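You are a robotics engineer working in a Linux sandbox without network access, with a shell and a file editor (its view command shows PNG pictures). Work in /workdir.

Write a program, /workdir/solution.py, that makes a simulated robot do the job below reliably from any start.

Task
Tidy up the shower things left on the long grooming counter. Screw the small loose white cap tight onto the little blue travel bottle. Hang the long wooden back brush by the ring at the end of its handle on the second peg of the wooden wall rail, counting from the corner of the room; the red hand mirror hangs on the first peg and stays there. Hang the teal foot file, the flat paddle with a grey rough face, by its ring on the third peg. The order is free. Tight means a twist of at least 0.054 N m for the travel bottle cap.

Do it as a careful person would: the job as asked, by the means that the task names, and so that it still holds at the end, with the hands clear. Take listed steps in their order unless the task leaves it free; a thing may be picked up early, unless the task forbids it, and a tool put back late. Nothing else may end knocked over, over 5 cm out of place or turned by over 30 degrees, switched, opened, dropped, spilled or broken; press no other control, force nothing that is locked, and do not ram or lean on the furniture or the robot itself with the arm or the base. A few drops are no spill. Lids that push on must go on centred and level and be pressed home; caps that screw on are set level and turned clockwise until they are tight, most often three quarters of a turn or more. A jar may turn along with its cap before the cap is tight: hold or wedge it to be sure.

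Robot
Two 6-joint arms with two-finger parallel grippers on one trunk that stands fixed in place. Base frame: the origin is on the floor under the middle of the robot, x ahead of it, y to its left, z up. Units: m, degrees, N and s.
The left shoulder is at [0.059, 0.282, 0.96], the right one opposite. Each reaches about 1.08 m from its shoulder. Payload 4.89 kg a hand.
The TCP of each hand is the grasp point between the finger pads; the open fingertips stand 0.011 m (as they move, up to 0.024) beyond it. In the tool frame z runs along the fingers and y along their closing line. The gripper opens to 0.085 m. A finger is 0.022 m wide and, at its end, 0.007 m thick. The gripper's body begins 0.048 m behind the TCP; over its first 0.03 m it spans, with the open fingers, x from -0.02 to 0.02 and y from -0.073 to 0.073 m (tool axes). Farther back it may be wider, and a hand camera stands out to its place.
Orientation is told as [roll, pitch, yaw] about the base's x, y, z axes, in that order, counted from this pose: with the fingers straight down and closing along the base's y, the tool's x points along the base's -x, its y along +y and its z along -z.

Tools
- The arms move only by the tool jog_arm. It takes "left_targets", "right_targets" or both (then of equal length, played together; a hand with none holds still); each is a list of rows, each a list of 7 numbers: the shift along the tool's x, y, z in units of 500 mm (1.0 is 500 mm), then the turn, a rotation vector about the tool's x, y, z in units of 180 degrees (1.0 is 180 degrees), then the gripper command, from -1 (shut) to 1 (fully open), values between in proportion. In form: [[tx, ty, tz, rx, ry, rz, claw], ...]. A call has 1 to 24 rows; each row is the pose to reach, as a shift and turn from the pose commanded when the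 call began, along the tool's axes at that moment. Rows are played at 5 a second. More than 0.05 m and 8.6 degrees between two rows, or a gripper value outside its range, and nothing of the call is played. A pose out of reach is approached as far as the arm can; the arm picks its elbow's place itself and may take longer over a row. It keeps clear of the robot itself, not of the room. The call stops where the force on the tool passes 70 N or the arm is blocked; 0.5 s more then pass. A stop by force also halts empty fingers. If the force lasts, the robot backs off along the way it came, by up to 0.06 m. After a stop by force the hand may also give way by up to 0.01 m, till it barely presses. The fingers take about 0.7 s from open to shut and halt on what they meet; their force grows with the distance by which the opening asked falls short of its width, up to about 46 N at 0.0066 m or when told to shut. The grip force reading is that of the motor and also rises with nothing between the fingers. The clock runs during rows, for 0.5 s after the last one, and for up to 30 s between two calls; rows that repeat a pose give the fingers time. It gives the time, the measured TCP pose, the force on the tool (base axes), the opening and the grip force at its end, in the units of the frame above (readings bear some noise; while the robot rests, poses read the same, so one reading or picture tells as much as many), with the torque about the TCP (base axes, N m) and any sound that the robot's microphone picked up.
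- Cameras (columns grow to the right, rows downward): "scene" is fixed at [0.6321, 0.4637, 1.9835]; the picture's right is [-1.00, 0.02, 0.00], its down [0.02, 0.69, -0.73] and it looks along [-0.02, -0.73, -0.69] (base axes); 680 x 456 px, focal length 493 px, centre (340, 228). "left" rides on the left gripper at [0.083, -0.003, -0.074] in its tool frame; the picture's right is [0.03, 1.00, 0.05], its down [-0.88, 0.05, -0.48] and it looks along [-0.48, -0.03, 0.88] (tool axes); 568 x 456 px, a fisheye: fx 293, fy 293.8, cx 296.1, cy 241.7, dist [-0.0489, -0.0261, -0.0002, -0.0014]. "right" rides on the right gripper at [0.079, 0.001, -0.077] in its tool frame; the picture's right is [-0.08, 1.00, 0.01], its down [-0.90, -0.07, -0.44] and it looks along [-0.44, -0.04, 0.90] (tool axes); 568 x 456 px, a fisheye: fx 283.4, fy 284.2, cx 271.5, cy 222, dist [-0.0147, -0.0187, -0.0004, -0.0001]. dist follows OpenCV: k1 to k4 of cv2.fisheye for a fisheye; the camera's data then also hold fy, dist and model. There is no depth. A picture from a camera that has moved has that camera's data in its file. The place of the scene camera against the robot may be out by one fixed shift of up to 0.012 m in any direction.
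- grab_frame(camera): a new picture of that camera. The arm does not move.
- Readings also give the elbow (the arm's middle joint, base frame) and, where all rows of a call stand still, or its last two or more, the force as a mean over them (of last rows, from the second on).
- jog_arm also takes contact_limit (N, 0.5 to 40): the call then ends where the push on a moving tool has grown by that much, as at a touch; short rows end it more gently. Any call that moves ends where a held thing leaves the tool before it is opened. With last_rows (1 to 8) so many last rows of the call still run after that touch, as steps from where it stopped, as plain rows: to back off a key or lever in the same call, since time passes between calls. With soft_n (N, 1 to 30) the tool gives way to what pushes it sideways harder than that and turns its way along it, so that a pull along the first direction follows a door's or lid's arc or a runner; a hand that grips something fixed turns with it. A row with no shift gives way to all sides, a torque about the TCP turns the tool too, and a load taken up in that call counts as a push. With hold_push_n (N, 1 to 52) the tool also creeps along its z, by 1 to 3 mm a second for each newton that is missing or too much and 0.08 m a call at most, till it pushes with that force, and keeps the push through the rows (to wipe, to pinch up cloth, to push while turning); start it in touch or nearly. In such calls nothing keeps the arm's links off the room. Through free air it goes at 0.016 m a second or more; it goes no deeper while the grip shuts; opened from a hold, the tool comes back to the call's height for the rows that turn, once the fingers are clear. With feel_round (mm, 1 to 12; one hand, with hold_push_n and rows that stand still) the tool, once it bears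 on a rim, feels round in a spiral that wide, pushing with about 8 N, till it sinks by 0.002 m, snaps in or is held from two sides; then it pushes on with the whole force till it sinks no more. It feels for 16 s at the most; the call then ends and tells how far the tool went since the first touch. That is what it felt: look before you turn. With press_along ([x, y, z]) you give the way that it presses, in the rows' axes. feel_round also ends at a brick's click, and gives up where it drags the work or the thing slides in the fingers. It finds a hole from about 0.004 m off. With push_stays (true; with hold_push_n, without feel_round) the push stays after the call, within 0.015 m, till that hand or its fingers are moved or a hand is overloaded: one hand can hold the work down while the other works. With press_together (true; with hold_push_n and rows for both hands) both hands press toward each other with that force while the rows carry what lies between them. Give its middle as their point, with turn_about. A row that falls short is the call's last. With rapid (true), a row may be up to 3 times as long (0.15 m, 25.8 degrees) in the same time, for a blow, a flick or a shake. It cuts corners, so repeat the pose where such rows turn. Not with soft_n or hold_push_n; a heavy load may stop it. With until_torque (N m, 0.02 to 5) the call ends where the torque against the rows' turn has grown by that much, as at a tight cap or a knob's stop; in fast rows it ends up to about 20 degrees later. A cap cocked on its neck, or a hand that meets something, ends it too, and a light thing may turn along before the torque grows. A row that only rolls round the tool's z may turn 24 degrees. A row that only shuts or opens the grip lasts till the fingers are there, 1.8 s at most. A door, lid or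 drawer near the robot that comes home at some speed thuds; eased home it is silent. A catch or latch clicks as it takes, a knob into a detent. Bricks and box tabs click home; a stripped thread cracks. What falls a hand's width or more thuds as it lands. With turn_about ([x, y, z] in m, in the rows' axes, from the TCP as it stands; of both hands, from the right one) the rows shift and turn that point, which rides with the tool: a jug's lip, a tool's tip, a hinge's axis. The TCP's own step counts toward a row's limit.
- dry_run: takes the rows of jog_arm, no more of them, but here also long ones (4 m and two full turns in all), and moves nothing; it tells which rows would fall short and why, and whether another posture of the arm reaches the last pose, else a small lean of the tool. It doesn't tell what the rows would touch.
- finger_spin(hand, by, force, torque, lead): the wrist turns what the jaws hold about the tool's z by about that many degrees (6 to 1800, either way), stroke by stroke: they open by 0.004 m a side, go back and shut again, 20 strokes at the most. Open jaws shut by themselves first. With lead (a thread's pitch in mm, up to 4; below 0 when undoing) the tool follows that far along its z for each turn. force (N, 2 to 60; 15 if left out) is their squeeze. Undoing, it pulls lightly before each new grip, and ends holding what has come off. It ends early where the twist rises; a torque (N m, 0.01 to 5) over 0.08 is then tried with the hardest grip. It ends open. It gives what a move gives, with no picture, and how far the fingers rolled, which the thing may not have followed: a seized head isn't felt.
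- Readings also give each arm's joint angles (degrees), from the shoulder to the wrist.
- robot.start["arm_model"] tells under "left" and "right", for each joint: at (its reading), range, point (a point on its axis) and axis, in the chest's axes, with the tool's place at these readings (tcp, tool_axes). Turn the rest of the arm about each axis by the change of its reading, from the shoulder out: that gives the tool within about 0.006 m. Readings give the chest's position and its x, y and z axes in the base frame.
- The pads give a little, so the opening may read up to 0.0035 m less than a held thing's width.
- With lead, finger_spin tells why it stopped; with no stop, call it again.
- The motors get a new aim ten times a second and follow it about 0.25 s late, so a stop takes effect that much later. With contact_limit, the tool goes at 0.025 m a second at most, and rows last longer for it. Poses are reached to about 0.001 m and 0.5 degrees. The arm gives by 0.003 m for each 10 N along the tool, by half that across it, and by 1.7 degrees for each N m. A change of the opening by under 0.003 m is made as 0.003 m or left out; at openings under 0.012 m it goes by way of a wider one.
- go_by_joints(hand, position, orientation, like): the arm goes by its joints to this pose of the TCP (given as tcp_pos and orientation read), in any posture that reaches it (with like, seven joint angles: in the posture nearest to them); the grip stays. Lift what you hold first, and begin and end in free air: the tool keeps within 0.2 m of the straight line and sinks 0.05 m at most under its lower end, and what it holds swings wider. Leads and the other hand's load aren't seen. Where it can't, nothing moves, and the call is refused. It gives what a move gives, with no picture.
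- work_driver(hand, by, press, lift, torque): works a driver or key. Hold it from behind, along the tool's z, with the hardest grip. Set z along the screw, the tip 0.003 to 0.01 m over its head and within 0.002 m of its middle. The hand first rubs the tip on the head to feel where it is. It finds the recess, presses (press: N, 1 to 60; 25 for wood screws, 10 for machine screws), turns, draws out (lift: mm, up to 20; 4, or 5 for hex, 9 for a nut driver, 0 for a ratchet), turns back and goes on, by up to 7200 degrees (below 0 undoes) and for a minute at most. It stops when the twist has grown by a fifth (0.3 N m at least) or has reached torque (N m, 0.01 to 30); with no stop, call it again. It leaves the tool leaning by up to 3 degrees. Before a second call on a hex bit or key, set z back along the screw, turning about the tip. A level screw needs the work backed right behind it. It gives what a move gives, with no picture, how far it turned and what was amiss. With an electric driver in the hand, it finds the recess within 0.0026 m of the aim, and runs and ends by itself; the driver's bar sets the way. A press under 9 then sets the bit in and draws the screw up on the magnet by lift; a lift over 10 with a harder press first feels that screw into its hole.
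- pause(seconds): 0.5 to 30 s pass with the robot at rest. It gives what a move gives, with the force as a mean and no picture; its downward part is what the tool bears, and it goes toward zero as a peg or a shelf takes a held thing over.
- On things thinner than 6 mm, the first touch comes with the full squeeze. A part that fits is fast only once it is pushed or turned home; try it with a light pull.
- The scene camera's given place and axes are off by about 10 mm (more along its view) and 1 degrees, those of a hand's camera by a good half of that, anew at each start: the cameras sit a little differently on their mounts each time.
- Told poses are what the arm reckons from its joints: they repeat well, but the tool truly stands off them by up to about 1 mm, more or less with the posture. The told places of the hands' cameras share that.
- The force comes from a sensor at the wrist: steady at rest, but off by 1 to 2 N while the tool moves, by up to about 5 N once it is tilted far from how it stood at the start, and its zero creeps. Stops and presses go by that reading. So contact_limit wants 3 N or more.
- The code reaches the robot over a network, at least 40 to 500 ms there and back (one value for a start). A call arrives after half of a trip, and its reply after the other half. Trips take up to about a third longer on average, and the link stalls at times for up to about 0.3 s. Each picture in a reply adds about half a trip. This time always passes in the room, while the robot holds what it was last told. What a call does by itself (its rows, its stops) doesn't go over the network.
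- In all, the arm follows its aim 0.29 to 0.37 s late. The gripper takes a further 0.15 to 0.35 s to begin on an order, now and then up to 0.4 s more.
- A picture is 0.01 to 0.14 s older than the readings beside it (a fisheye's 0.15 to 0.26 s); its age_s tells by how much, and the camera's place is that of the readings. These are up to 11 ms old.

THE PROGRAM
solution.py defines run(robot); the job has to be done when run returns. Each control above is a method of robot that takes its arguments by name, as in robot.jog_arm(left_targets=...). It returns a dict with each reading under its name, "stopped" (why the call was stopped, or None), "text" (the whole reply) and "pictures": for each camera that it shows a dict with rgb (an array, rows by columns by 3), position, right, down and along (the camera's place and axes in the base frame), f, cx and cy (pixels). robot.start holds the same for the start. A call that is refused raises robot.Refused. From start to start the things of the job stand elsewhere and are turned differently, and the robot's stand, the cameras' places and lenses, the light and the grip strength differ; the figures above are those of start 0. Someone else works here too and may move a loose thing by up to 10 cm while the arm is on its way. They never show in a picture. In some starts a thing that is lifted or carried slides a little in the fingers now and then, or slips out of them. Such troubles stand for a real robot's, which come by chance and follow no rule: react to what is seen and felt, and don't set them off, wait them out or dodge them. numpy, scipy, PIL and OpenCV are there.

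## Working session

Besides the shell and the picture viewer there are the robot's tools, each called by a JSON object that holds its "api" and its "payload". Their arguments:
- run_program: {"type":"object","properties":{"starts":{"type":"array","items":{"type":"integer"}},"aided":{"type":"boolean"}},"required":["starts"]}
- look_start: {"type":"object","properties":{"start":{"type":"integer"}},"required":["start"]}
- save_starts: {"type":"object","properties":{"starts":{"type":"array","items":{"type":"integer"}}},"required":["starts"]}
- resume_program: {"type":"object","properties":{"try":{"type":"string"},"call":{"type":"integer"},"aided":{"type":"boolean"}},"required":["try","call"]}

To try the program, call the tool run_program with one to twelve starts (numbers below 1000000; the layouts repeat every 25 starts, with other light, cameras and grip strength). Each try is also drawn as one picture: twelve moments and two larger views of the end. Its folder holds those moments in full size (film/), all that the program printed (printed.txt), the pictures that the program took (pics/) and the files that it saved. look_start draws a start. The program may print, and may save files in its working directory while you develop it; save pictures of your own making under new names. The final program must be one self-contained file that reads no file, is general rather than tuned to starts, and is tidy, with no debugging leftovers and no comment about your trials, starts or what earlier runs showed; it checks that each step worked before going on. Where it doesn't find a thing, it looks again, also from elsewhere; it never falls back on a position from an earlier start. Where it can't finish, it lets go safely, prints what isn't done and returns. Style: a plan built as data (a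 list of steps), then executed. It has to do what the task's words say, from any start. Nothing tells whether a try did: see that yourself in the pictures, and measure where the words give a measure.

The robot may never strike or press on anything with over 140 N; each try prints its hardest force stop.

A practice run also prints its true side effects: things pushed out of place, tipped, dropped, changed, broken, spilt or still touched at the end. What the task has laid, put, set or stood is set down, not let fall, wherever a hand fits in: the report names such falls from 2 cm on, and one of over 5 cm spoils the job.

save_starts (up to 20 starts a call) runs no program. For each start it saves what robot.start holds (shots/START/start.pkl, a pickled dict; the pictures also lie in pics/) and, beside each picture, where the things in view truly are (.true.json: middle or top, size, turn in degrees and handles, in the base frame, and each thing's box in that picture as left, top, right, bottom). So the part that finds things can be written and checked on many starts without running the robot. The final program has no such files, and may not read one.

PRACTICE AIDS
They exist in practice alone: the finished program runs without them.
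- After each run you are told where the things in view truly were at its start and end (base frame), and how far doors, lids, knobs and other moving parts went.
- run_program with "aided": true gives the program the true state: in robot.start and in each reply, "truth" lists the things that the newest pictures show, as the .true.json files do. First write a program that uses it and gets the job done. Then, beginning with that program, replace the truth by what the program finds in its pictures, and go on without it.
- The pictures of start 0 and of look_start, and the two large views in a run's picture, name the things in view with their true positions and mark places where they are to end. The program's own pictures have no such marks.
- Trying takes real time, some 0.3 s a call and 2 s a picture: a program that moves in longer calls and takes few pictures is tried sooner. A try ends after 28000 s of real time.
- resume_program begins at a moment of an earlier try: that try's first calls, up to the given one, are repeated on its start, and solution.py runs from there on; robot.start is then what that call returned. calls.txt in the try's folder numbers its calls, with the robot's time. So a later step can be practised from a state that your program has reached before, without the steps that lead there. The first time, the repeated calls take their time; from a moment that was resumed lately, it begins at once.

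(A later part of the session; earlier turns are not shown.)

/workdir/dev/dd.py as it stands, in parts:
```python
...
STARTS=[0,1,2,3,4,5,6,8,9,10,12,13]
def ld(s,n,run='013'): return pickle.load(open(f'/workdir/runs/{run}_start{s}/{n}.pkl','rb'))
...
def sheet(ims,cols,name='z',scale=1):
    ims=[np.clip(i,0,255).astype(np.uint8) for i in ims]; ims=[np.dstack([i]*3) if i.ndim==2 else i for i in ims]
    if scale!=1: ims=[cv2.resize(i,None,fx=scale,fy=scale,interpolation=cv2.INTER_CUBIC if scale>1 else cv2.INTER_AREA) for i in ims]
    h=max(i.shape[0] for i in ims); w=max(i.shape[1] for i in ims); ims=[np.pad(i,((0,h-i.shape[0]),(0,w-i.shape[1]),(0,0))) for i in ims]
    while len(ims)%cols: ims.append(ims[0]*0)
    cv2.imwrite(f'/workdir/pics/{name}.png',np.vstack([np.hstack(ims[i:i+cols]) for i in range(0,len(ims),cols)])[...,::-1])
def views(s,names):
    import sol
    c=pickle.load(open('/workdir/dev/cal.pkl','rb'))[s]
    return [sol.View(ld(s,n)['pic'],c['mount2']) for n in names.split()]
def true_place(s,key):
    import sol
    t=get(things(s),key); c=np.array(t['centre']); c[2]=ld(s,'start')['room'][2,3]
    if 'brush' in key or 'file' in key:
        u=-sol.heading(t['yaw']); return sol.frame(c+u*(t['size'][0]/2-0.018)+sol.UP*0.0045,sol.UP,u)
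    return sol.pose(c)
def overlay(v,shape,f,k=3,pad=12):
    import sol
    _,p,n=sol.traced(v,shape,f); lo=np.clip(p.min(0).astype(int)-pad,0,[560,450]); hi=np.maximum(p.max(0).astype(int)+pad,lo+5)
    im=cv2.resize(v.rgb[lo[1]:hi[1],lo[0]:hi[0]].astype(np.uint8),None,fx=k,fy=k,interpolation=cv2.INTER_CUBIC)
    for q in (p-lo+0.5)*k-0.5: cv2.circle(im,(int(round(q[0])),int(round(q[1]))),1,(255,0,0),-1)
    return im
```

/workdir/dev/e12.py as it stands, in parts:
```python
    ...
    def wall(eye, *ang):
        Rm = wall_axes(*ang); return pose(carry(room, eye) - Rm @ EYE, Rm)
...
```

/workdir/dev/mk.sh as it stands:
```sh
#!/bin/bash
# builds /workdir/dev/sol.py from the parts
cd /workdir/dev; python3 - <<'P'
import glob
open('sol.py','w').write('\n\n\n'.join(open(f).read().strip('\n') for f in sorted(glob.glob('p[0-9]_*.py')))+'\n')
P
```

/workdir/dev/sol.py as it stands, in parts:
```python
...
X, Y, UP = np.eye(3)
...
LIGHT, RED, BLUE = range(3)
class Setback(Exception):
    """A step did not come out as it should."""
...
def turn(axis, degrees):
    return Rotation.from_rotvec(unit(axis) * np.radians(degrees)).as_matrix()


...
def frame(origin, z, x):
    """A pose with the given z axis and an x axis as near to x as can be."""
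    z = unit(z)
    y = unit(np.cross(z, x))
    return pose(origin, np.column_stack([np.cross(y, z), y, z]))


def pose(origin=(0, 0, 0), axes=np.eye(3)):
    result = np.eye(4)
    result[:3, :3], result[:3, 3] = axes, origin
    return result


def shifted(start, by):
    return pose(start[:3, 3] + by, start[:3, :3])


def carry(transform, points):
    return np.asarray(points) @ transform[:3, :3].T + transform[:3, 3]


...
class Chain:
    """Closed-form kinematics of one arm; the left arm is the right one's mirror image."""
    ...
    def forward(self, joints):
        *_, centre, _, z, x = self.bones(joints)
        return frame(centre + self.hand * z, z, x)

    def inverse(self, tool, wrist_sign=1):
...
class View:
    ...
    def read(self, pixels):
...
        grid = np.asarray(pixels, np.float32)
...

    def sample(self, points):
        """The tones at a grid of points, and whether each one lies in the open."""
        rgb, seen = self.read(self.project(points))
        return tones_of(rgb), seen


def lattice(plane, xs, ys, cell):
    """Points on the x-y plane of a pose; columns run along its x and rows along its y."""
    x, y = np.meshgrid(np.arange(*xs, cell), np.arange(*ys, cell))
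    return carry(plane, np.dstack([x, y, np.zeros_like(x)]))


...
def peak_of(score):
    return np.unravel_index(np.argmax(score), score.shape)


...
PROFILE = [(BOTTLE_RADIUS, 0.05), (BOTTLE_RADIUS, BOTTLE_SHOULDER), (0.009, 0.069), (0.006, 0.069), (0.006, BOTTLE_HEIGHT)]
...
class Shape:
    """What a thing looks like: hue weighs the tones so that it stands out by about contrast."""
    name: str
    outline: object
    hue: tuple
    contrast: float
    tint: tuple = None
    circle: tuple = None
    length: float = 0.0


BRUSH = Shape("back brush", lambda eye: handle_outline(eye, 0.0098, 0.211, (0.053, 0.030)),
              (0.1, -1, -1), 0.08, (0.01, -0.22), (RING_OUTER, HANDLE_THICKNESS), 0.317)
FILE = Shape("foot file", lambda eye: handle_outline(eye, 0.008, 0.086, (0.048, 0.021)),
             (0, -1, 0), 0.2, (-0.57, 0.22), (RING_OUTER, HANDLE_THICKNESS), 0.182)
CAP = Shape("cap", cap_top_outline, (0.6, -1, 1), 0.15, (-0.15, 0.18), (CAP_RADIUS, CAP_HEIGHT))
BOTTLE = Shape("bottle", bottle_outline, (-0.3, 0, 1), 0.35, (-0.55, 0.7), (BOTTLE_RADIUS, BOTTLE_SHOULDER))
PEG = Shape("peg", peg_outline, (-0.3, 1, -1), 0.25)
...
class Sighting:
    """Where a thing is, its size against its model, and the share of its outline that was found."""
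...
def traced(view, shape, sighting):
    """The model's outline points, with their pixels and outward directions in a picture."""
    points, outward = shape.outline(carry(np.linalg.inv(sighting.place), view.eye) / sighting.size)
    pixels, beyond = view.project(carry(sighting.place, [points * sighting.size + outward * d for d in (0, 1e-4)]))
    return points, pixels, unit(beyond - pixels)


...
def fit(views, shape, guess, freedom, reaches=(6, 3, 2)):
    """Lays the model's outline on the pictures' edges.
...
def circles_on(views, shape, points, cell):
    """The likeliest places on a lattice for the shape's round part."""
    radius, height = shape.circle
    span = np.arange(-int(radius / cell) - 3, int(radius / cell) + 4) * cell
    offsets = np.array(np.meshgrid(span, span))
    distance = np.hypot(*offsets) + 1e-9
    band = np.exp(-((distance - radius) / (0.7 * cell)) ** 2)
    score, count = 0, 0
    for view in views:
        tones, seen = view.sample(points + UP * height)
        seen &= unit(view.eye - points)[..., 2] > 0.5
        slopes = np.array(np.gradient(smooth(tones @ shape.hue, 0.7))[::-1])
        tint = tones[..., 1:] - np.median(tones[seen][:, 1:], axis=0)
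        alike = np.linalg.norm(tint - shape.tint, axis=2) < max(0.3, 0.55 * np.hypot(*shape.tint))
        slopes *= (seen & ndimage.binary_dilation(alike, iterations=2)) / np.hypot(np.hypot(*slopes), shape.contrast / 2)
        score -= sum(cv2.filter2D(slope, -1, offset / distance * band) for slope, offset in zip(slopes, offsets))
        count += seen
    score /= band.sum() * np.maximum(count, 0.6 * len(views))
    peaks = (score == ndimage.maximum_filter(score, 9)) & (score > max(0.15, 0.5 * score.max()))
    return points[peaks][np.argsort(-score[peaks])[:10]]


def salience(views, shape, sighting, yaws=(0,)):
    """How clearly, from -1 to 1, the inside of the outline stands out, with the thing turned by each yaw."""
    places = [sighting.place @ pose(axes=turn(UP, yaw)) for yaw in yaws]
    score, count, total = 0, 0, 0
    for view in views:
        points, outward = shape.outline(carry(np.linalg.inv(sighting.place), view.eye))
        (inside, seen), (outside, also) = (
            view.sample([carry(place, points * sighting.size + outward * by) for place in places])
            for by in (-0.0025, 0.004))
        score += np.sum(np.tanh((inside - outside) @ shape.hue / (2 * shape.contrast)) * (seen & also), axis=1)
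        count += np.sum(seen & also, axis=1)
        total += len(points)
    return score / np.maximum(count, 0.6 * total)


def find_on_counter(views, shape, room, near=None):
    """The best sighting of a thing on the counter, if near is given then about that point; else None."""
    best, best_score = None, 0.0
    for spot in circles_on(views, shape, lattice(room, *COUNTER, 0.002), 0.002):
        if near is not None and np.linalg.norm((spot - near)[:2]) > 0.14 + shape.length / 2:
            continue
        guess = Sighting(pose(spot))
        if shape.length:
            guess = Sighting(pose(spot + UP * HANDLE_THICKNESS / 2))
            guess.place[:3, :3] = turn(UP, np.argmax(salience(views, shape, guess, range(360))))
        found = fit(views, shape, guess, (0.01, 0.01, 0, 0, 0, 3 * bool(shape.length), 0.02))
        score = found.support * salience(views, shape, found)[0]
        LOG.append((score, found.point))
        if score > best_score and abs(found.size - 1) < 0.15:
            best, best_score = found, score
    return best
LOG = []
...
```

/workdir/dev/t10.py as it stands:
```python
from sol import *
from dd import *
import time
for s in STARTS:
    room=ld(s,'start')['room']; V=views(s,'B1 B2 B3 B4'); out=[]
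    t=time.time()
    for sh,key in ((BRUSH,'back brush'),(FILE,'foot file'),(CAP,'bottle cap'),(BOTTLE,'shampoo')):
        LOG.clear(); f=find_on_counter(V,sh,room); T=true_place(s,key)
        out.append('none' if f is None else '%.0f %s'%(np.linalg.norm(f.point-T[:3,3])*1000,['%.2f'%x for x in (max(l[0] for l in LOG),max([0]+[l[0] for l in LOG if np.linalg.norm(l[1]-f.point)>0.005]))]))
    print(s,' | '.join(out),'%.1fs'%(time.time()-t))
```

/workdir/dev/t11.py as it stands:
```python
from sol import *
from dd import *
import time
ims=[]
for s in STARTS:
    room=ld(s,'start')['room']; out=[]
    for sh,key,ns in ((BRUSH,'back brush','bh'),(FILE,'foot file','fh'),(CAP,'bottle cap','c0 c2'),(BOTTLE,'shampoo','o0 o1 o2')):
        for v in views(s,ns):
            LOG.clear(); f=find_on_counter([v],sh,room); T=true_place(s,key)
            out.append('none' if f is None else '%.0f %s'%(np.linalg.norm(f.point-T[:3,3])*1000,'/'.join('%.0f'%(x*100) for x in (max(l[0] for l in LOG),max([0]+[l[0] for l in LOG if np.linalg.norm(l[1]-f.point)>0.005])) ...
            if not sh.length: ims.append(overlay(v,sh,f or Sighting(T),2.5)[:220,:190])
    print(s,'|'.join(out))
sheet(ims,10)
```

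```bash
cd /workdir/dev && sed -i 's/LOG.append((score, found.point))/LOG.append((score, found.point, found))/' p4_shapes.py && ./mk.sh && cat > t9.py <<'E'
from sol import *
from dd import *
ims=[]
for s,n,sh in ((1,'bh',BRUSH),(12,'bh',BRUSH),(9,'bh',BRUSH),(13,'c2',CAP),(2,'c2',CAP),(13,'c0',CAP)):
    v,=views(s,n); LOG.clear(); find_on_counter([v],sh,ld(s,'start')['room']); im=v.rgb.astype(np.uint8)
    for l,c in zip(sorted(LOG,key=lambda l:-l[0])[:3],((255,0,0),(0,255,0),(0,0,255))):
        for q in traced(v,sh,l[2])[1][::2]: cv2.circle(im,(int(round(q[0])),int(round(q[1]))),1,c,-1)
    ims.append(im)
sheet(ims,3)
E
python3 t9.py
```

```text
(no output)
```

View /workdir/pics/z.png

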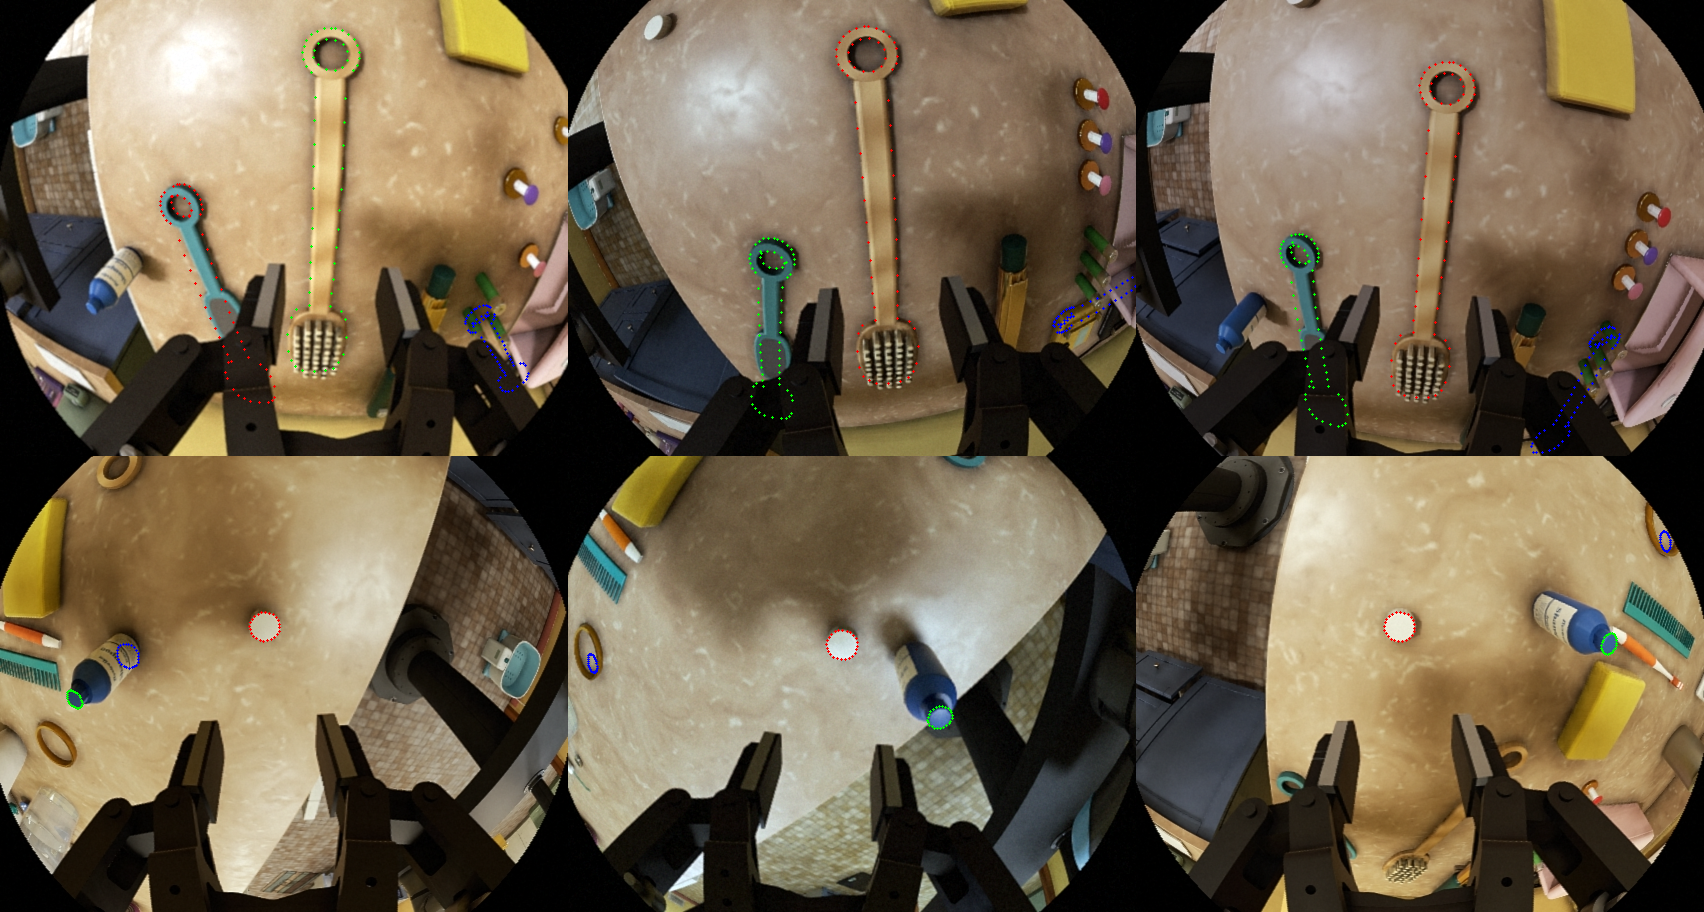

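```bash
cd /workdir/dev && python3 - <<'E'
s=open('p4_shapes.py').read()
s=s.replace('''    length: float = 0.0

''','''    length: float = 0.0

    def has_tint(self, against_counter):
        return np.linalg.norm(against_counter[..., 1:] - self.tint, axis=-1) < max(0.3, 0.65 * np.hypot(*self.tint))

''')
a=s.index("        tint = tones[..., 1:] - np.median"); b=s.index(" / np.hypot(np.hypot(*slopes)")
s=s[:a]+"        alike = shape.has_tint(tones - np.median(tones[seen], axis=0))\n        slopes *= (seen & alike)"+s[b:]
s=s.replace("        score += np.sum(np.tanh((inside - outside) @ shape.hue / (2 * shape.contrast)) * (seen & also), axis=1)\n","""        clear = np.tanh((inside - outside) @ shape.hue / shape.contrast) * shape.has_tint(inside - outside)
        score += np.sum(clear * (seen & also), axis=1)
""")
s+='''

def find_rail(view, room):
    """The middle of the rail in the room frame: a band of wood across the yellow wall."""
    points = lattice(frame((0, 0.015, 0), -Y, X), (0.0, 0.75), (0.25, 0.75), 0.005)
    tones, seen = view.sample(carry(room, points))
    pink = tones[..., RED] + tones[..., BLUE]
    wood = np.clip((pink - np.percentile(pink[seen], 35) - 0.08) / 0.1, 0, 1) * seen
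    wood *= tones[..., RED] > np.median(tones[seen][:, RED]) + 0.05
    band = ndimage.uniform_filter(wood, (10, 80), mode="constant")
    score = band - np.maximum(np.roll(band, 13, axis=0), np.roll(band, -13, axis=0))
    if score.max() < 0.3:
        raise Setback("the rail is not to be seen")
    return points[peak_of(score)]


def find_pegs(views, room, rail):
    """The free pegs, counted from the red mirror away from the corner, as poses of their balls."""
    cell = 0.0025
    xs, ys, zs = rail[0] + np.array([-0.26, 0.26]), (-0.03, 0.13), rail[2] + np.arange(-0.04, 0.04, cell)
    points = np.array([lattice(shifted(room, UP * z), xs, ys, cell) for z in zs])
    brass, red, count = 1, 1, 0
    for view in views:
        tones, seen = view.sample(points.reshape(-1, points.shape[2], 3))
        tones -= np.median(view.sample(lattice(room @ frame(rail, -Y, X), (-0.1, 0.1), (-0.015, 0.015), cell))[0], (0, 1))
        pink = tones[..., RED] + tones[..., BLUE]
        brass = brass * np.where(seen, np.clip(tones @ PEG.hue / 0.8, 0, 1) * (pink < 0.15), 1)
        red = red * np.where(seen, np.clip(pink / 0.4, 0, 1), 1)
        count = count + seen
    brass, red = (np.reshape(layer * (count > 1), points.shape[:3]) for layer in (brass, red))
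    red = ndimage.uniform_filter(red, (12, 3, 5))
    if red.max() < 0.4:
        raise Setback("the red mirror is not to be seen")
    mirror = points[peak_of(red)]
    rods = ndimage.uniform_filter(brass, (3, 27, 3), mode="constant")
    peaks = (rods == ndimage.maximum_filter(rods, (len(zs) * 2, 130, 41))) & (rods > 0.25)
    pegs = []
    for middle in sorted(points[peaks], key=lambda point: -point @ room[:3, 0]):
        if (mirror - middle) @ room[:3, 0] > 0.05:
            guess = Sighting(pose(middle + room[:3, 1] * 0.028, room[:3, :3]))
            tries = [fit(views, PEG, Sighting(guess.place @ pose(Y * out)), (0.01, 0.01, 0.01, 2, 0, 2, 0.03))
                     for out in (-0.008, 0, 0.008)]
            pegs.append(max(tries, key=lambda found: found.support))
    return mirror, pegs, red.max(), rods[peaks]
'''
open('p4_shapes.py','w').write(s)
E
./mk.sh; python3 t10.py; python3 t11.py; cat > t12.py <<'E'
from sol import *
from dd import *
import time
cal=pickle.load(open('cal.pkl','rb')); ims=[]
for s in STARTS:
    room=ld(s,'start')['room']; V=views(s,'R1 R2 R3'); r=room@pose((-0.03,0.01,0),turn(UP,-1.5)); t=time.time()
    rail=find_rail(V[0],r); m,P,red,rods=find_pegs(V,r,rail); I=np.linalg.inv(room)
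    print(s,rail*1000,carry(I,m)*1000,'%.2f'%red,rods,*['%s %.2f %.2f'%(carry(I,p.point)*1000,p.size,p.support) for p in P],'%.1f'%(time.time()-t))
    ims+=[overlay(v,PEG,P[0],2.5)[:150,:300] for v in V]
sheet(ims,6)
E
python3 t12.py
```

```text
0 1 ['0.53', '0.12'] | 1 ['0.84', '0.18'] | 1 ['0.96', '0.28'] | 1 ['0.97', '0.00'] 3.0s
1 2 ['0.38', '0.09'] | 1 ['0.77', '0.13'] | 2 ['0.98', '0.41'] | 2 ['0.66', '0.00'] 2.9s
2 3 ['0.64', '0.09'] | 2 ['0.90', '0.15'] | 1 ['0.93', '0.25'] | 1 ['0.91', '0.00'] 2.3s
3 1 ['0.73', '0.13'] | 1 ['0.95', '0.35'] | 1 ['0.92', '0.20'] | 0 ['0.94', '0.00'] 3.2s
4 1 ['0.70', '0.08'] | 1 ['0.84', '0.05'] | 1 ['0.94', '0.24'] | 1 ['0.88', '0.00'] 2.0s
5 1 ['0.61', '0.13'] | 1 ['0.70', '0.15'] | 1 ['0.94', '0.52'] | 1 ['0.61', '0.00'] 2.5s
6 1 ['0.59', '0.11'] | 1 ['0.81', '0.32'] | 0 ['1.00', '0.38'] | 0 ['0.83', '0.00'] 2.7s
8 2 ['0.72', '0.08'] | 2 ['0.93', '0.38'] | 0 ['0.95', '0.34'] | 0 ['0.67', '0.00'] 2.7s
9 2 ['0.59', '0.08'] | 1 ['0.93', '0.36'] | 1 ['0.95', '0.25'] | 1 ['0.77', '0.00'] 2.5s
10 2 ['0.47', '0.08'] | 1 ['0.87', '0.14'] | 1 ['0.96', '0.44'] | 1 ['0.97', '0.00'] 2.4s
12 2 ['0.51', '0.15'] | 1 ['0.90', '0.35'] | 1 ['0.98', '0.00'] | 0 ['0.76', '0.00'] 2.7s
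13 2 ['0.60', '0.14'] | 2 ['0.60', '0.26'] | 1 ['0.99', '0.31'] | 1 ['0.95', '0.00'] 3.0s
0 1 71/8|1 94/38|1 92/22|0 98/22|1 89/7|1 94/0|0 93/3
1 2 55/7|1 91/44|1 86/21|1 90/28|1 95/0|2 88/0|2 74/0
2 3 78/14|2 93/10|1 98/19|1 98/28|1 83/0|1 90/0|0 88/0
3 1 78/9|1 94/39|1 95/15|1 92/15|0 74/0|0 62/12|1 89/0
4 1 73/7|1 85/43|0 95/24|0 93/25|1 74/0|1 84/0|1 84/6
5 1 83/21|0 93/8|1 97/0|1 95/22|1 96/0|1 92/0|1 94/0
6 1 66/16|1 95/16|0 94/26|1 100/11|0 86/0|1 74/0|0 85/0
8 2 81/17|1 90/41|1 93/25|0 98/37|0 84/0|1 87/0|1 86/0
9 2 73/5|1 95/38|1 95/0|0 97/42|1 78/0|1 86/0|0 89/2
10 1 73/11|1 90/37|1 95/7|1 98/14|1 91/0|1 91/0|1 87/0
12 1 65/19|1 84/10|1 95/17|0 99/53|0 85/0|0 84/0|0 87/0
13 2 64/11|1 93/45|1 96/27|1 98/31|0 93/0|0 89/0|1 88/0
0 [315.  15. 475.] [436.2  50.3 435. ] 1.00 [0.3 0.3 0.3 0.8 0.7 0.4] [329.9  82.3 479.2] 1.01 0.93 [220.9  82.  479.2] 1.00 0.90 [116.1  31.1 447.1] 0.99 0.48 [116.2  31.  446.9] 0.98 0.51 [115.8  31.5 446.9] 0.98 0.48 0.6
1 [320.  15. 480.] [441.2  50.2 440. ] 1.00 [0.3 0.3 0.3 0.5 0.7 0.3] [329.5  84.4 480.7] 0.98 0.89 [220.7  82.6 480.2] 0.98 0.79 [101.2  11.9 445.2] 0.99 0.56 [102.2  20.3 449.5] 1.00 0.49 [102.2  21.  449.5] 1.00 0.53 0.6
2 [315.  15. 480.] [441.1  47.7 440. ] 1.00 [0.6 0.6 0.8 0.7] [329.8  82.5 481.9] 1.01 0.91 [220.2  82.8 481.9] 0.99 0.91 [112.7  61.5 481. ] 1.04 0.59 0.4
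3 [315.  15. 480.] [443.6  47.6 440. ] 0.99 [0.5 0.7 0.6 0.3] [329.8  83.2 481.1] 1.00 0.82 [221.4  81.4 480.4] 1.00 0.94 [110.5  70.2 478.8] 0.97 0.53 0.4
4 [315.  15. 480.] [443.6  47.6 440. ] 1.00 [0.6 0.5 0.8 0.8] [330.2  83.  481. ] 0.99 0.94 [221.2  82.3 481. ] 0.99 0.93 [102.6  18.7 450.8] 1.01 0.49 0.4
5 [315.  15. 480.] [436.3  52.8 447.5] 1.00 [0.5 0.6 0.5] [328.8  83.6 481.9] 1.01 0.95 [219.3  82.6 481.9] 1.00 0.95 [111.3  49.1 480.5] 0.98 0.56 0.5
6 [315.  15. 480.] [436.2  50.3 447.5] 0.98 [0.3 0.3 0.5 0.4] [329.9  82.1 481.6] 0.99 0.92 [220.5  81.8 481.9] 0.99 0.83 [102.3  18.  450.9] 0.99 0.61 [104.8  30.  452.1] 0.99 0.50 0.6
8 [315.  15. 480.] [431.3  55.4 447.5] 0.92 [0.3 0.5 0.6 0.6] [331.4  81.1 479.8] 1.02 0.87 [221.3  82.3 480.4] 1.00 0.83 [113.8  68.5 481.3] 0.99 0.61 0.4
9 [320.  15. 480.] [443.6  47.6 440. ] 1.00 [0.3 0.6 0.7 0.7] [330.1  82.3 480.4] 1.01 0.94 [220.9  81.6 480.5] 0.99 0.92 [112.4  62.7 480. ] 0.96 0.58 0.4
10 [325.  15. 480.] [438.8  52.7 450. ] 0.97 [0.5 0.6 0.8 0.6] [330.3  83.2 481.2] 1.00 0.93 [220.8  83.1 481.6] 1.00 0.90 [110.6  82.8 481.7] 1.00 0.84 0.4
12 [400.  15. 480.] [446.1  45.  440. ] 1.00 [0.7 0.3] [330.1  81.9 481.3] 1.01 0.94 0.3
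13 [310.  15. 480.] [436.2  50.3 447.5] 0.97 [0.3 0.5 0.4 0.7] [329.   82.3 481.3] 0.99 0.88 [220.1  81.  480.9] 1.01 0.83 [ 99.4  21.  449.6] 0.98 0.41 0.5
```

```bash
cd /workdir/dev && cat > t13.py <<'E'
import sol
from sol import *
from dd import *
np.set_printoptions(precision=2)
for H,Rr in ((0.0135,0.0102),(0.0128,0.0104),(0.0122,0.0104)):
    sol.CAP_HEIGHT,sol.CAP_RADIUS=H,Rr; D=[]
    for s in STARTS:
        V=views(s,'c0 c2'); b=fit(V,CAP,Sighting(true_place(s,'bottle cap')),(0.01,0.01,0,0,0,0,0.03))
        f=fit(V[:1],CAP,b,(0.01,0.01,0,0,0,0,0)); D.append([*((f.point-b.point)@ld(s,'c0')['tool'][:3,:2]*1000),b.size])
    print(H,np.mean(D,0),np.std(D,0))
for sh,top,r1,h1,rn in ((0.057,0.080,0.009,0.069,0.006),(0.057,0.081,0.009,0.069,0.006),(0.058,0.081,0.009,0.071,0.006),(0.057,0.081,0.009,0.071,0.0062),(0.056,0.081,0.0095,0.071,0.0062),(0.059,0.081,0.009,0.071,0.0062),(0.058,0.081,0.010,0.071,0.0062)):
    sol.PROFILE[:]=[(0.015,0.05),(0.015,sh),(r1,h1),(rn,h1),(rn,top)]; sol.BOTTLE_SHOULDER=sh; D=[]
    for s in STARTS:
        V=views(s,'o0 o2'); b=fit(V,BOTTLE,Sighting(true_place(s,'shampoo')),(0.01,0.01,0,0,0,0,0.03))
        f=fit(V[:1],BOTTLE,b,(0.01,0.01,0,0,0,0,0)); g=fit(views(s,'o1'),BOTTLE,b,(0.01,0.01,0,0,0,0,0)); D.append([*((f.point-b.point)@ld(s,'o0')['tool'][:3,:2]*1000),*((g.point-b.point)@ld(s,'o1')['tool'][:3,:2]*1000),b.size*100,b.support])
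    print(sh,top,np.mean(D,0),np.std(D,0))
S=ld(0,'start')['start']; L=Chain(S,'left'); np.set_printoptions(precision=2)
print(L.inverse(frame((0.5,0.45,1.22),(0.95,0,-0.31),UP),-1), L.inverse(frame((0.40, 0.42, 1.30), -UP, (-1, 0, 0))))
for q in ([-30,-20,95,75,90,0],[-30,-20,95,40,25,0],[-30,-20,95,10,-25,0],[-30,-30,120,18,-70,0]): print(L.forward(np.array(q))[:3,[0,2,3]].T.ravel())
print([k for k in S if k not in('pictures','text')])
E
python3 t13.py; grep -h "goj" ../runs/010_start0/printed.txt
```

```text
0.0135 [0.16 0.03 1.01] [0.17 0.12 0.02]
0.0128 [-0.05  0.03  1.01] [0.15 0.11 0.02]
0.0122 [-0.19  0.03  1.02] [0.15 0.11 0.01]
0.057 0.08 [ -0.03   0.17   0.04   0.27 101.06   0.88] [0.05 0.14 0.24 0.15 0.92 0.03]
0.057 0.081 [ 0.02  0.2   0.07  0.25 99.93  0.82] [0.06 0.14 0.26 0.17 0.92 0.03]
0.058 0.081 [-0.01  0.18  0.06  0.26 99.98  0.89] [0.06 0.13 0.24 0.15 0.92 0.03]
0.057 0.081 [ 0.05  0.21  0.04  0.27 99.51  0.79] [0.07 0.14 0.21 0.17 0.92 0.04]
0.056 0.081 [ 0.07  0.2   0.02  0.28 99.46  0.76] [0.07 0.15 0.19 0.17 0.92 0.04]
0.059 0.081 [-0.01  0.16  0.05  0.26 99.55  0.93] [0.07 0.12 0.21 0.16 0.9  0.04]
0.058 0.081 [ 0.03  0.16  0.07  0.3  99.52  0.84] [0.07 0.1  0.19 0.16 0.9  0.04]
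[-47.34 -25.38 109.35 -31.75 -45.64 -18.61] [-23.2  -18.66  81.41  62.76  90.   -23.2 ]
[-0.87 -0.5   0.    0.   -0.   -1.    0.42  0.47  1.22]
[-0.71 -0.41  0.57  0.24 -0.91 -0.35  0.46  0.24  1.32]
[-0.37 -0.21  0.91  0.78 -0.59  0.18  0.56  0.3   1.41]
[-0.27 -0.15  0.95  0.94  0.15  0.29  0.54  0.45  1.3 ]
['stopped', 't', 'left_tcp_pos', 'left_orientation', 'left_contact_force', 'left_moment', 'left_width', 'left_finger_force', 'left_joint angles', 'left_elbow', 'right_tcp_pos', 'right_orientation', 'right_contact_force', 'right_moment', 'right_width', 'right_finger_force', 'right_joint angles', 'right_elbow', 'chest position', 'chest axes', 'truth', 'arm_model']
goj [15. 10. 70. 40. 20.  0.] -> [14.9  9.9 70.2 40.3 20.   0. ] 92.2 
goj [ 15.  10.  70.  10. -20.   0.] -> [ 15.   10.1  69.8   9.8 -19.8   0.1] 94.2 
goj [ 19.  33.  78.   6. -77.  -3.] -> [ 18.8  33.3  78.4   6.5 -77.2  -3.4] 96.6 
```

```bash
cd /workdir; ls; ls dev; cat dev/mk.sh; cat dev/p0_head.py dev/p1_geometry.py dev/p2_view.py
```

```text
dev
pics
runs
shots
solution.py
start0
base.py
cal.pkl
calib0.py
dd.py
e1.py
e10.py
e11.py
e12.py
e2.py
e3.py
e4.py
e5.py
e6.py
e7.py
e8.py
e9.py
explib.py
mk.sh
mont.py
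p0_head.py
p1_geometry.py
p2_view.py
p3_room.py
p4_shapes.py
sol.py
t1.py
t10.py
t11.py
t12.py
t13.py
t2.py
t3.py
t4.py
t5.py
t6.py
t7.py
t8.py
t9.py
tr.py
x7.npy
#!/bin/bash
# builds /workdir/dev/sol.py from the parts
cd /workdir/dev; python3 - <<'P'
import glob
open('sol.py','w').write('\n\n\n'.join(open(f).read().strip('\n') for f in sorted(glob.glob('p[0-9]_*.py')))+'\n')
P
"""Caps the travel bottle and hangs the back brush and the foot file on the wall rail.

The right hand does the looking and the carrying; the left hand holds the bottle for the last twist.
Lengths are in metres, angles in degrees. The room frame has its origin on the counter where the front
edge meets the rail's wall, with x into the counter, y out of that wall and z up.
"""
import itertools
from dataclasses import dataclass

import cv2
import numpy as np
from scipy import ndimage
from scipy.optimize import least_squares
from scipy.spatial.transform import Rotation

X, Y, UP = np.eye(3)
FINGERS_DOWN = np.diag([-1.0, 1.0, -1.0])
MIRROR = np.diag([1.0, -1.0, 1.0])
LIGHT, RED, BLUE = range(3)


class Setback(Exception):
    """A step did not come out as it should."""
def unit(v):
    v = np.asarray(v, float)
    return v / np.linalg.norm(v, axis=-1, keepdims=True)


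def turn(axis, degrees):
    return Rotation.from_rotvec(unit(axis) * np.radians(degrees)).as_matrix()


def heading(degrees):
    return np.array([np.cos(np.radians(degrees)), np.sin(np.radians(degrees)), 0.0])


def frame(origin, z, x):
    """A pose with the given z axis and an x axis as near to x as can be."""
    z = unit(z)
    y = unit(np.cross(z, x))
    return pose(origin, np.column_stack([np.cross(y, z), y, z]))


def pose(origin=(0, 0, 0), axes=np.eye(3)):
    result = np.eye(4)
    result[:3, :3], result[:3, 3] = axes, origin
    return result


def shifted(start, by):
    return pose(start[:3, 3] + by, start[:3, :3])


def carry(transform, points):
    return np.asarray(points) @ transform[:3, :3].T + transform[:3, 3]


def gap(a, b):
    """Distance in metres and angle in degrees between two poses."""
    cosine = (np.trace(a[:3, :3].T @ b[:3, :3]) - 1) / 2
    return np.linalg.norm(a[:3, 3] - b[:3, 3]), np.degrees(np.arccos(np.clip(cosine, -1, 1)))


def line(a, b, step=0.04, angle=7.5):
    """Poses along the straight way from a to b, without a."""
    distance, degrees = gap(a, b)
    count = max(1, int(np.ceil(max(distance / step, degrees / angle))))
    spin = Rotation.from_matrix(a[:3, :3].T @ b[:3, :3]).as_rotvec()
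    return [pose(a[:3, 3] + (b[:3, 3] - a[:3, 3]) * k / count,
                 a[:3, :3] @ Rotation.from_rotvec(spin * k / count).as_matrix())
            for k in range(1, count + 1)]


class Chain:
    """Closed-form kinematics of one arm; the left arm is the right one's mirror image."""

    def __init__(self, start, side):
        model = start["arm_model"][side]
        self.flip = np.eye(3) if side == "right" else MIRROR
        point = np.array(model["point"]) @ self.flip
        across, wrist = np.array(model["axis"][1]) @ self.flip, np.array(model["axis"][5]) @ self.flip
        self.root = point[0] + np.array(start["chest position"]) @ self.flip
        self.upper = np.linalg.norm(np.cross(point[3] - point[1], across))
        self.fore = np.linalg.norm(np.cross(point[4] - point[3], across))
        self.offset = abs((point[5] - point[0]) @ across)
        self.link = abs((point[6] - point[5]) @ wrist)
        self.hand = np.linalg.norm(np.cross(np.array(model["tcp"]) @ self.flip - point[5], wrist))
        self.limits = np.delete(np.array(model["range"]), 2, axis=0)

    def bones(self, joints):
        a = np.radians(joints)
        out = np.array([np.cos(a[0]), np.sin(a[0]), 0])
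        across = np.array([-out[1], out[0], 0])
        elbow = self.root + self.upper * (out * np.sin(a[1]) + UP * np.cos(a[1]))
        wrist = elbow + self.fore * (out * np.sin(a[1] + a[2]) + UP * np.cos(a[1] + a[2]))
        dip = a[1] + a[2] - a[3]
        link = out * np.cos(dip) - UP * np.sin(dip)
        z = -(out * np.sin(dip) + UP * np.cos(dip)) * np.sin(a[4]) + across * np.cos(a[4])
        x = -link * np.cos(a[5]) - np.cross(z, link) * np.sin(a[5])
        centre = wrist + self.offset * across + self.link * link
        return [v @ self.flip for v in (self.root, elbow, wrist, centre, across, z, x)]

    def forward(self, joints):
        *_, centre, _, z, x = self.bones(joints)
        return frame(centre + self.hand * z, z, x)

    def inverse(self, tool, wrist_sign=1):
        x, z, tcp = tool[:3, 0] @ self.flip, tool[:3, 2] @ self.flip, tool[:3, 3] @ self.flip
        centre = tcp - self.hand * z - self.root
        radius = np.hypot(centre[0], centre[1])
        if radius < self.offset + 0.02:
            return None
        swing = np.arctan2(centre[1], centre[0]) - np.arcsin(self.offset / radius)
        out = np.array([np.cos(swing), np.sin(swing), 0])
        across = np.array([-out[1], out[0], 0])
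        bend = wrist_sign * np.arccos(np.clip(z @ across, -1, 1))
        dip = np.arctan2(-wrist_sign * (z @ out), -wrist_sign * z[2])
        link = out * np.cos(dip) - UP * np.sin(dip)
        roll = np.arctan2(-x @ np.cross(z, link), -x @ link)
        wrist = centre - self.link * link
        ahead, height = wrist @ out, wrist[2]
        cosine = (ahead ** 2 + height ** 2 - self.upper ** 2 - self.fore ** 2) / (2 * self.upper * self.fore)
        if abs(cosine) > 1:
            return None
        elbow = np.arccos(cosine)
        lift = np.arctan2(ahead, height) - np.arctan2(self.fore * np.sin(elbow), self.upper + self.fore * cosine)
        joints = np.degrees([swing, lift, elbow, lift + elbow - dip, bend, roll])
        joints[3] = (joints[3] - self.limits[3, 0]) % 360 + self.limits[3, 0]
        return joints if np.all((joints >= self.limits[:, 0]) & (joints <= self.limits[:, 1])) else None
def tones_of(rgb):
    """Colours as logarithmic light, redness and blueness."""
    red, green, blue = np.moveaxis(np.log(np.maximum(rgb, 0) + 12), -1, 0)
    return np.stack([(red + green + blue) / 3, red - green, blue - green], axis=-1)


class View:
    """One picture with the geometry of its camera."""

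    def __init__(self, picture, mount):
        self.rgb = np.ascontiguousarray(picture["rgb"], dtype=np.float32)
        self.told = frame(picture["position"], picture["along"], picture["right"])
        self.focal = np.array([picture["f"], picture.get("fy", picture["f"])], float)
        self.centre = np.array([picture["cx"], picture["cy"]], float)
        self.dist = picture["dist"] if picture.get("model") == "fisheye" else None
        self.open = self._open_pixels()
        self.remount(mount)

    def _open_pixels(self):
        """Where neither the black gripper nor the lens's rim is in the way."""
        peak = cv2.blur(self.rgb.max(axis=2), (3, 3))
        dark = ndimage.binary_opening(peak < 0.3 * np.percentile(peak, 70), iterations=3)
        labels, _ = ndimage.label(dark)
        outer = np.concatenate([labels[-1], labels[0, :5], labels[0, -5:]])
        return ~ndimage.binary_dilation(dark & np.isin(labels, outer), iterations=7)

    def remount(self, mount):
        """Corrects the told camera pose by a shift and a rotation vector in its own axes."""
        self.eye = carry(self.told, mount[:3])
        self.axes = self.told[:3, :3] @ Rotation.from_rotvec(mount[3:6]).as_matrix()

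    def _stretch(self, angle):
        return 1 + sum(k * angle ** (2 * n + 2) for n, k in enumerate(self.dist))

    def project(self, points):
        local = (np.asarray(points, float) - self.eye) @ self.axes
        if self.dist is None:
            return local[..., :2] / np.maximum(local[..., 2:], 1e-6) * self.focal + self.centre
        radius = np.maximum(np.linalg.norm(local[..., :2], axis=-1, keepdims=True), 1e-9)
        angle = np.arctan2(radius, local[..., 2:])
        return local[..., :2] / radius * angle * self._stretch(np.minimum(angle, 1.2)) * self.focal + self.centre

    def rays(self, pixels):
        flat = (np.asarray(pixels, float) - self.centre) / self.focal
        if self.dist is not None:
            angle = radius = np.maximum(np.linalg.norm(flat, axis=-1, keepdims=True), 1e-9)
            for _ in range(10):
                angle = np.minimum(radius / self._stretch(np.minimum(angle, 1.2)), 1.5)
            flat = flat / radius * np.tan(angle)
        return unit(np.concatenate([flat, np.ones_like(flat[..., :1])], axis=-1) @ self.axes.T)

    def at_height(self, pixels, height):
        rays = self.rays(pixels)
        return self.eye + rays * (height - self.eye[2]) / np.minimum(rays[..., 2:], -1e-3)

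    def read(self, pixels):
        """The colours at a grid of pixels, and whether each one lies in the open."""
        grid = np.asarray(pixels, np.float32)
        rgb = cv2.remap(self.rgb, grid, None, cv2.INTER_CUBIC, borderMode=cv2.BORDER_REPLICATE)
        return rgb, cv2.remap(self.open.astype(np.uint8), grid, None, cv2.INTER_NEAREST) > 0

    def sample(self, points):
        """The tones at a grid of points, and whether each one lies in the open."""
        rgb, seen = self.read(self.project(points))
        return tones_of(rgb), seen


def lattice(plane, xs, ys, cell):
    """Points on the x-y plane of a pose; columns run along its x and rows along its y."""
    x, y = np.meshgrid(np.arange(*xs, cell), np.arange(*ys, cell))
    return carry(plane, np.dstack([x, y, np.zeros_like(x)]))


def smooth(image, sigma):
    return cv2.GaussianBlur(np.asarray(image, np.float32), (0, 0), sigma)


def peak_of(score):
    return np.unravel_index(np.argmax(score), score.shape)


def tempered(misses):
    """Misses, one to a row, shrunk so that the large ones count for little in a least-squares fit."""
    squares = np.sum(misses ** 2, axis=-1, keepdims=True) + 1e-12
    return (misses * np.sqrt(np.log1p(squares) / squares)).ravel()
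```

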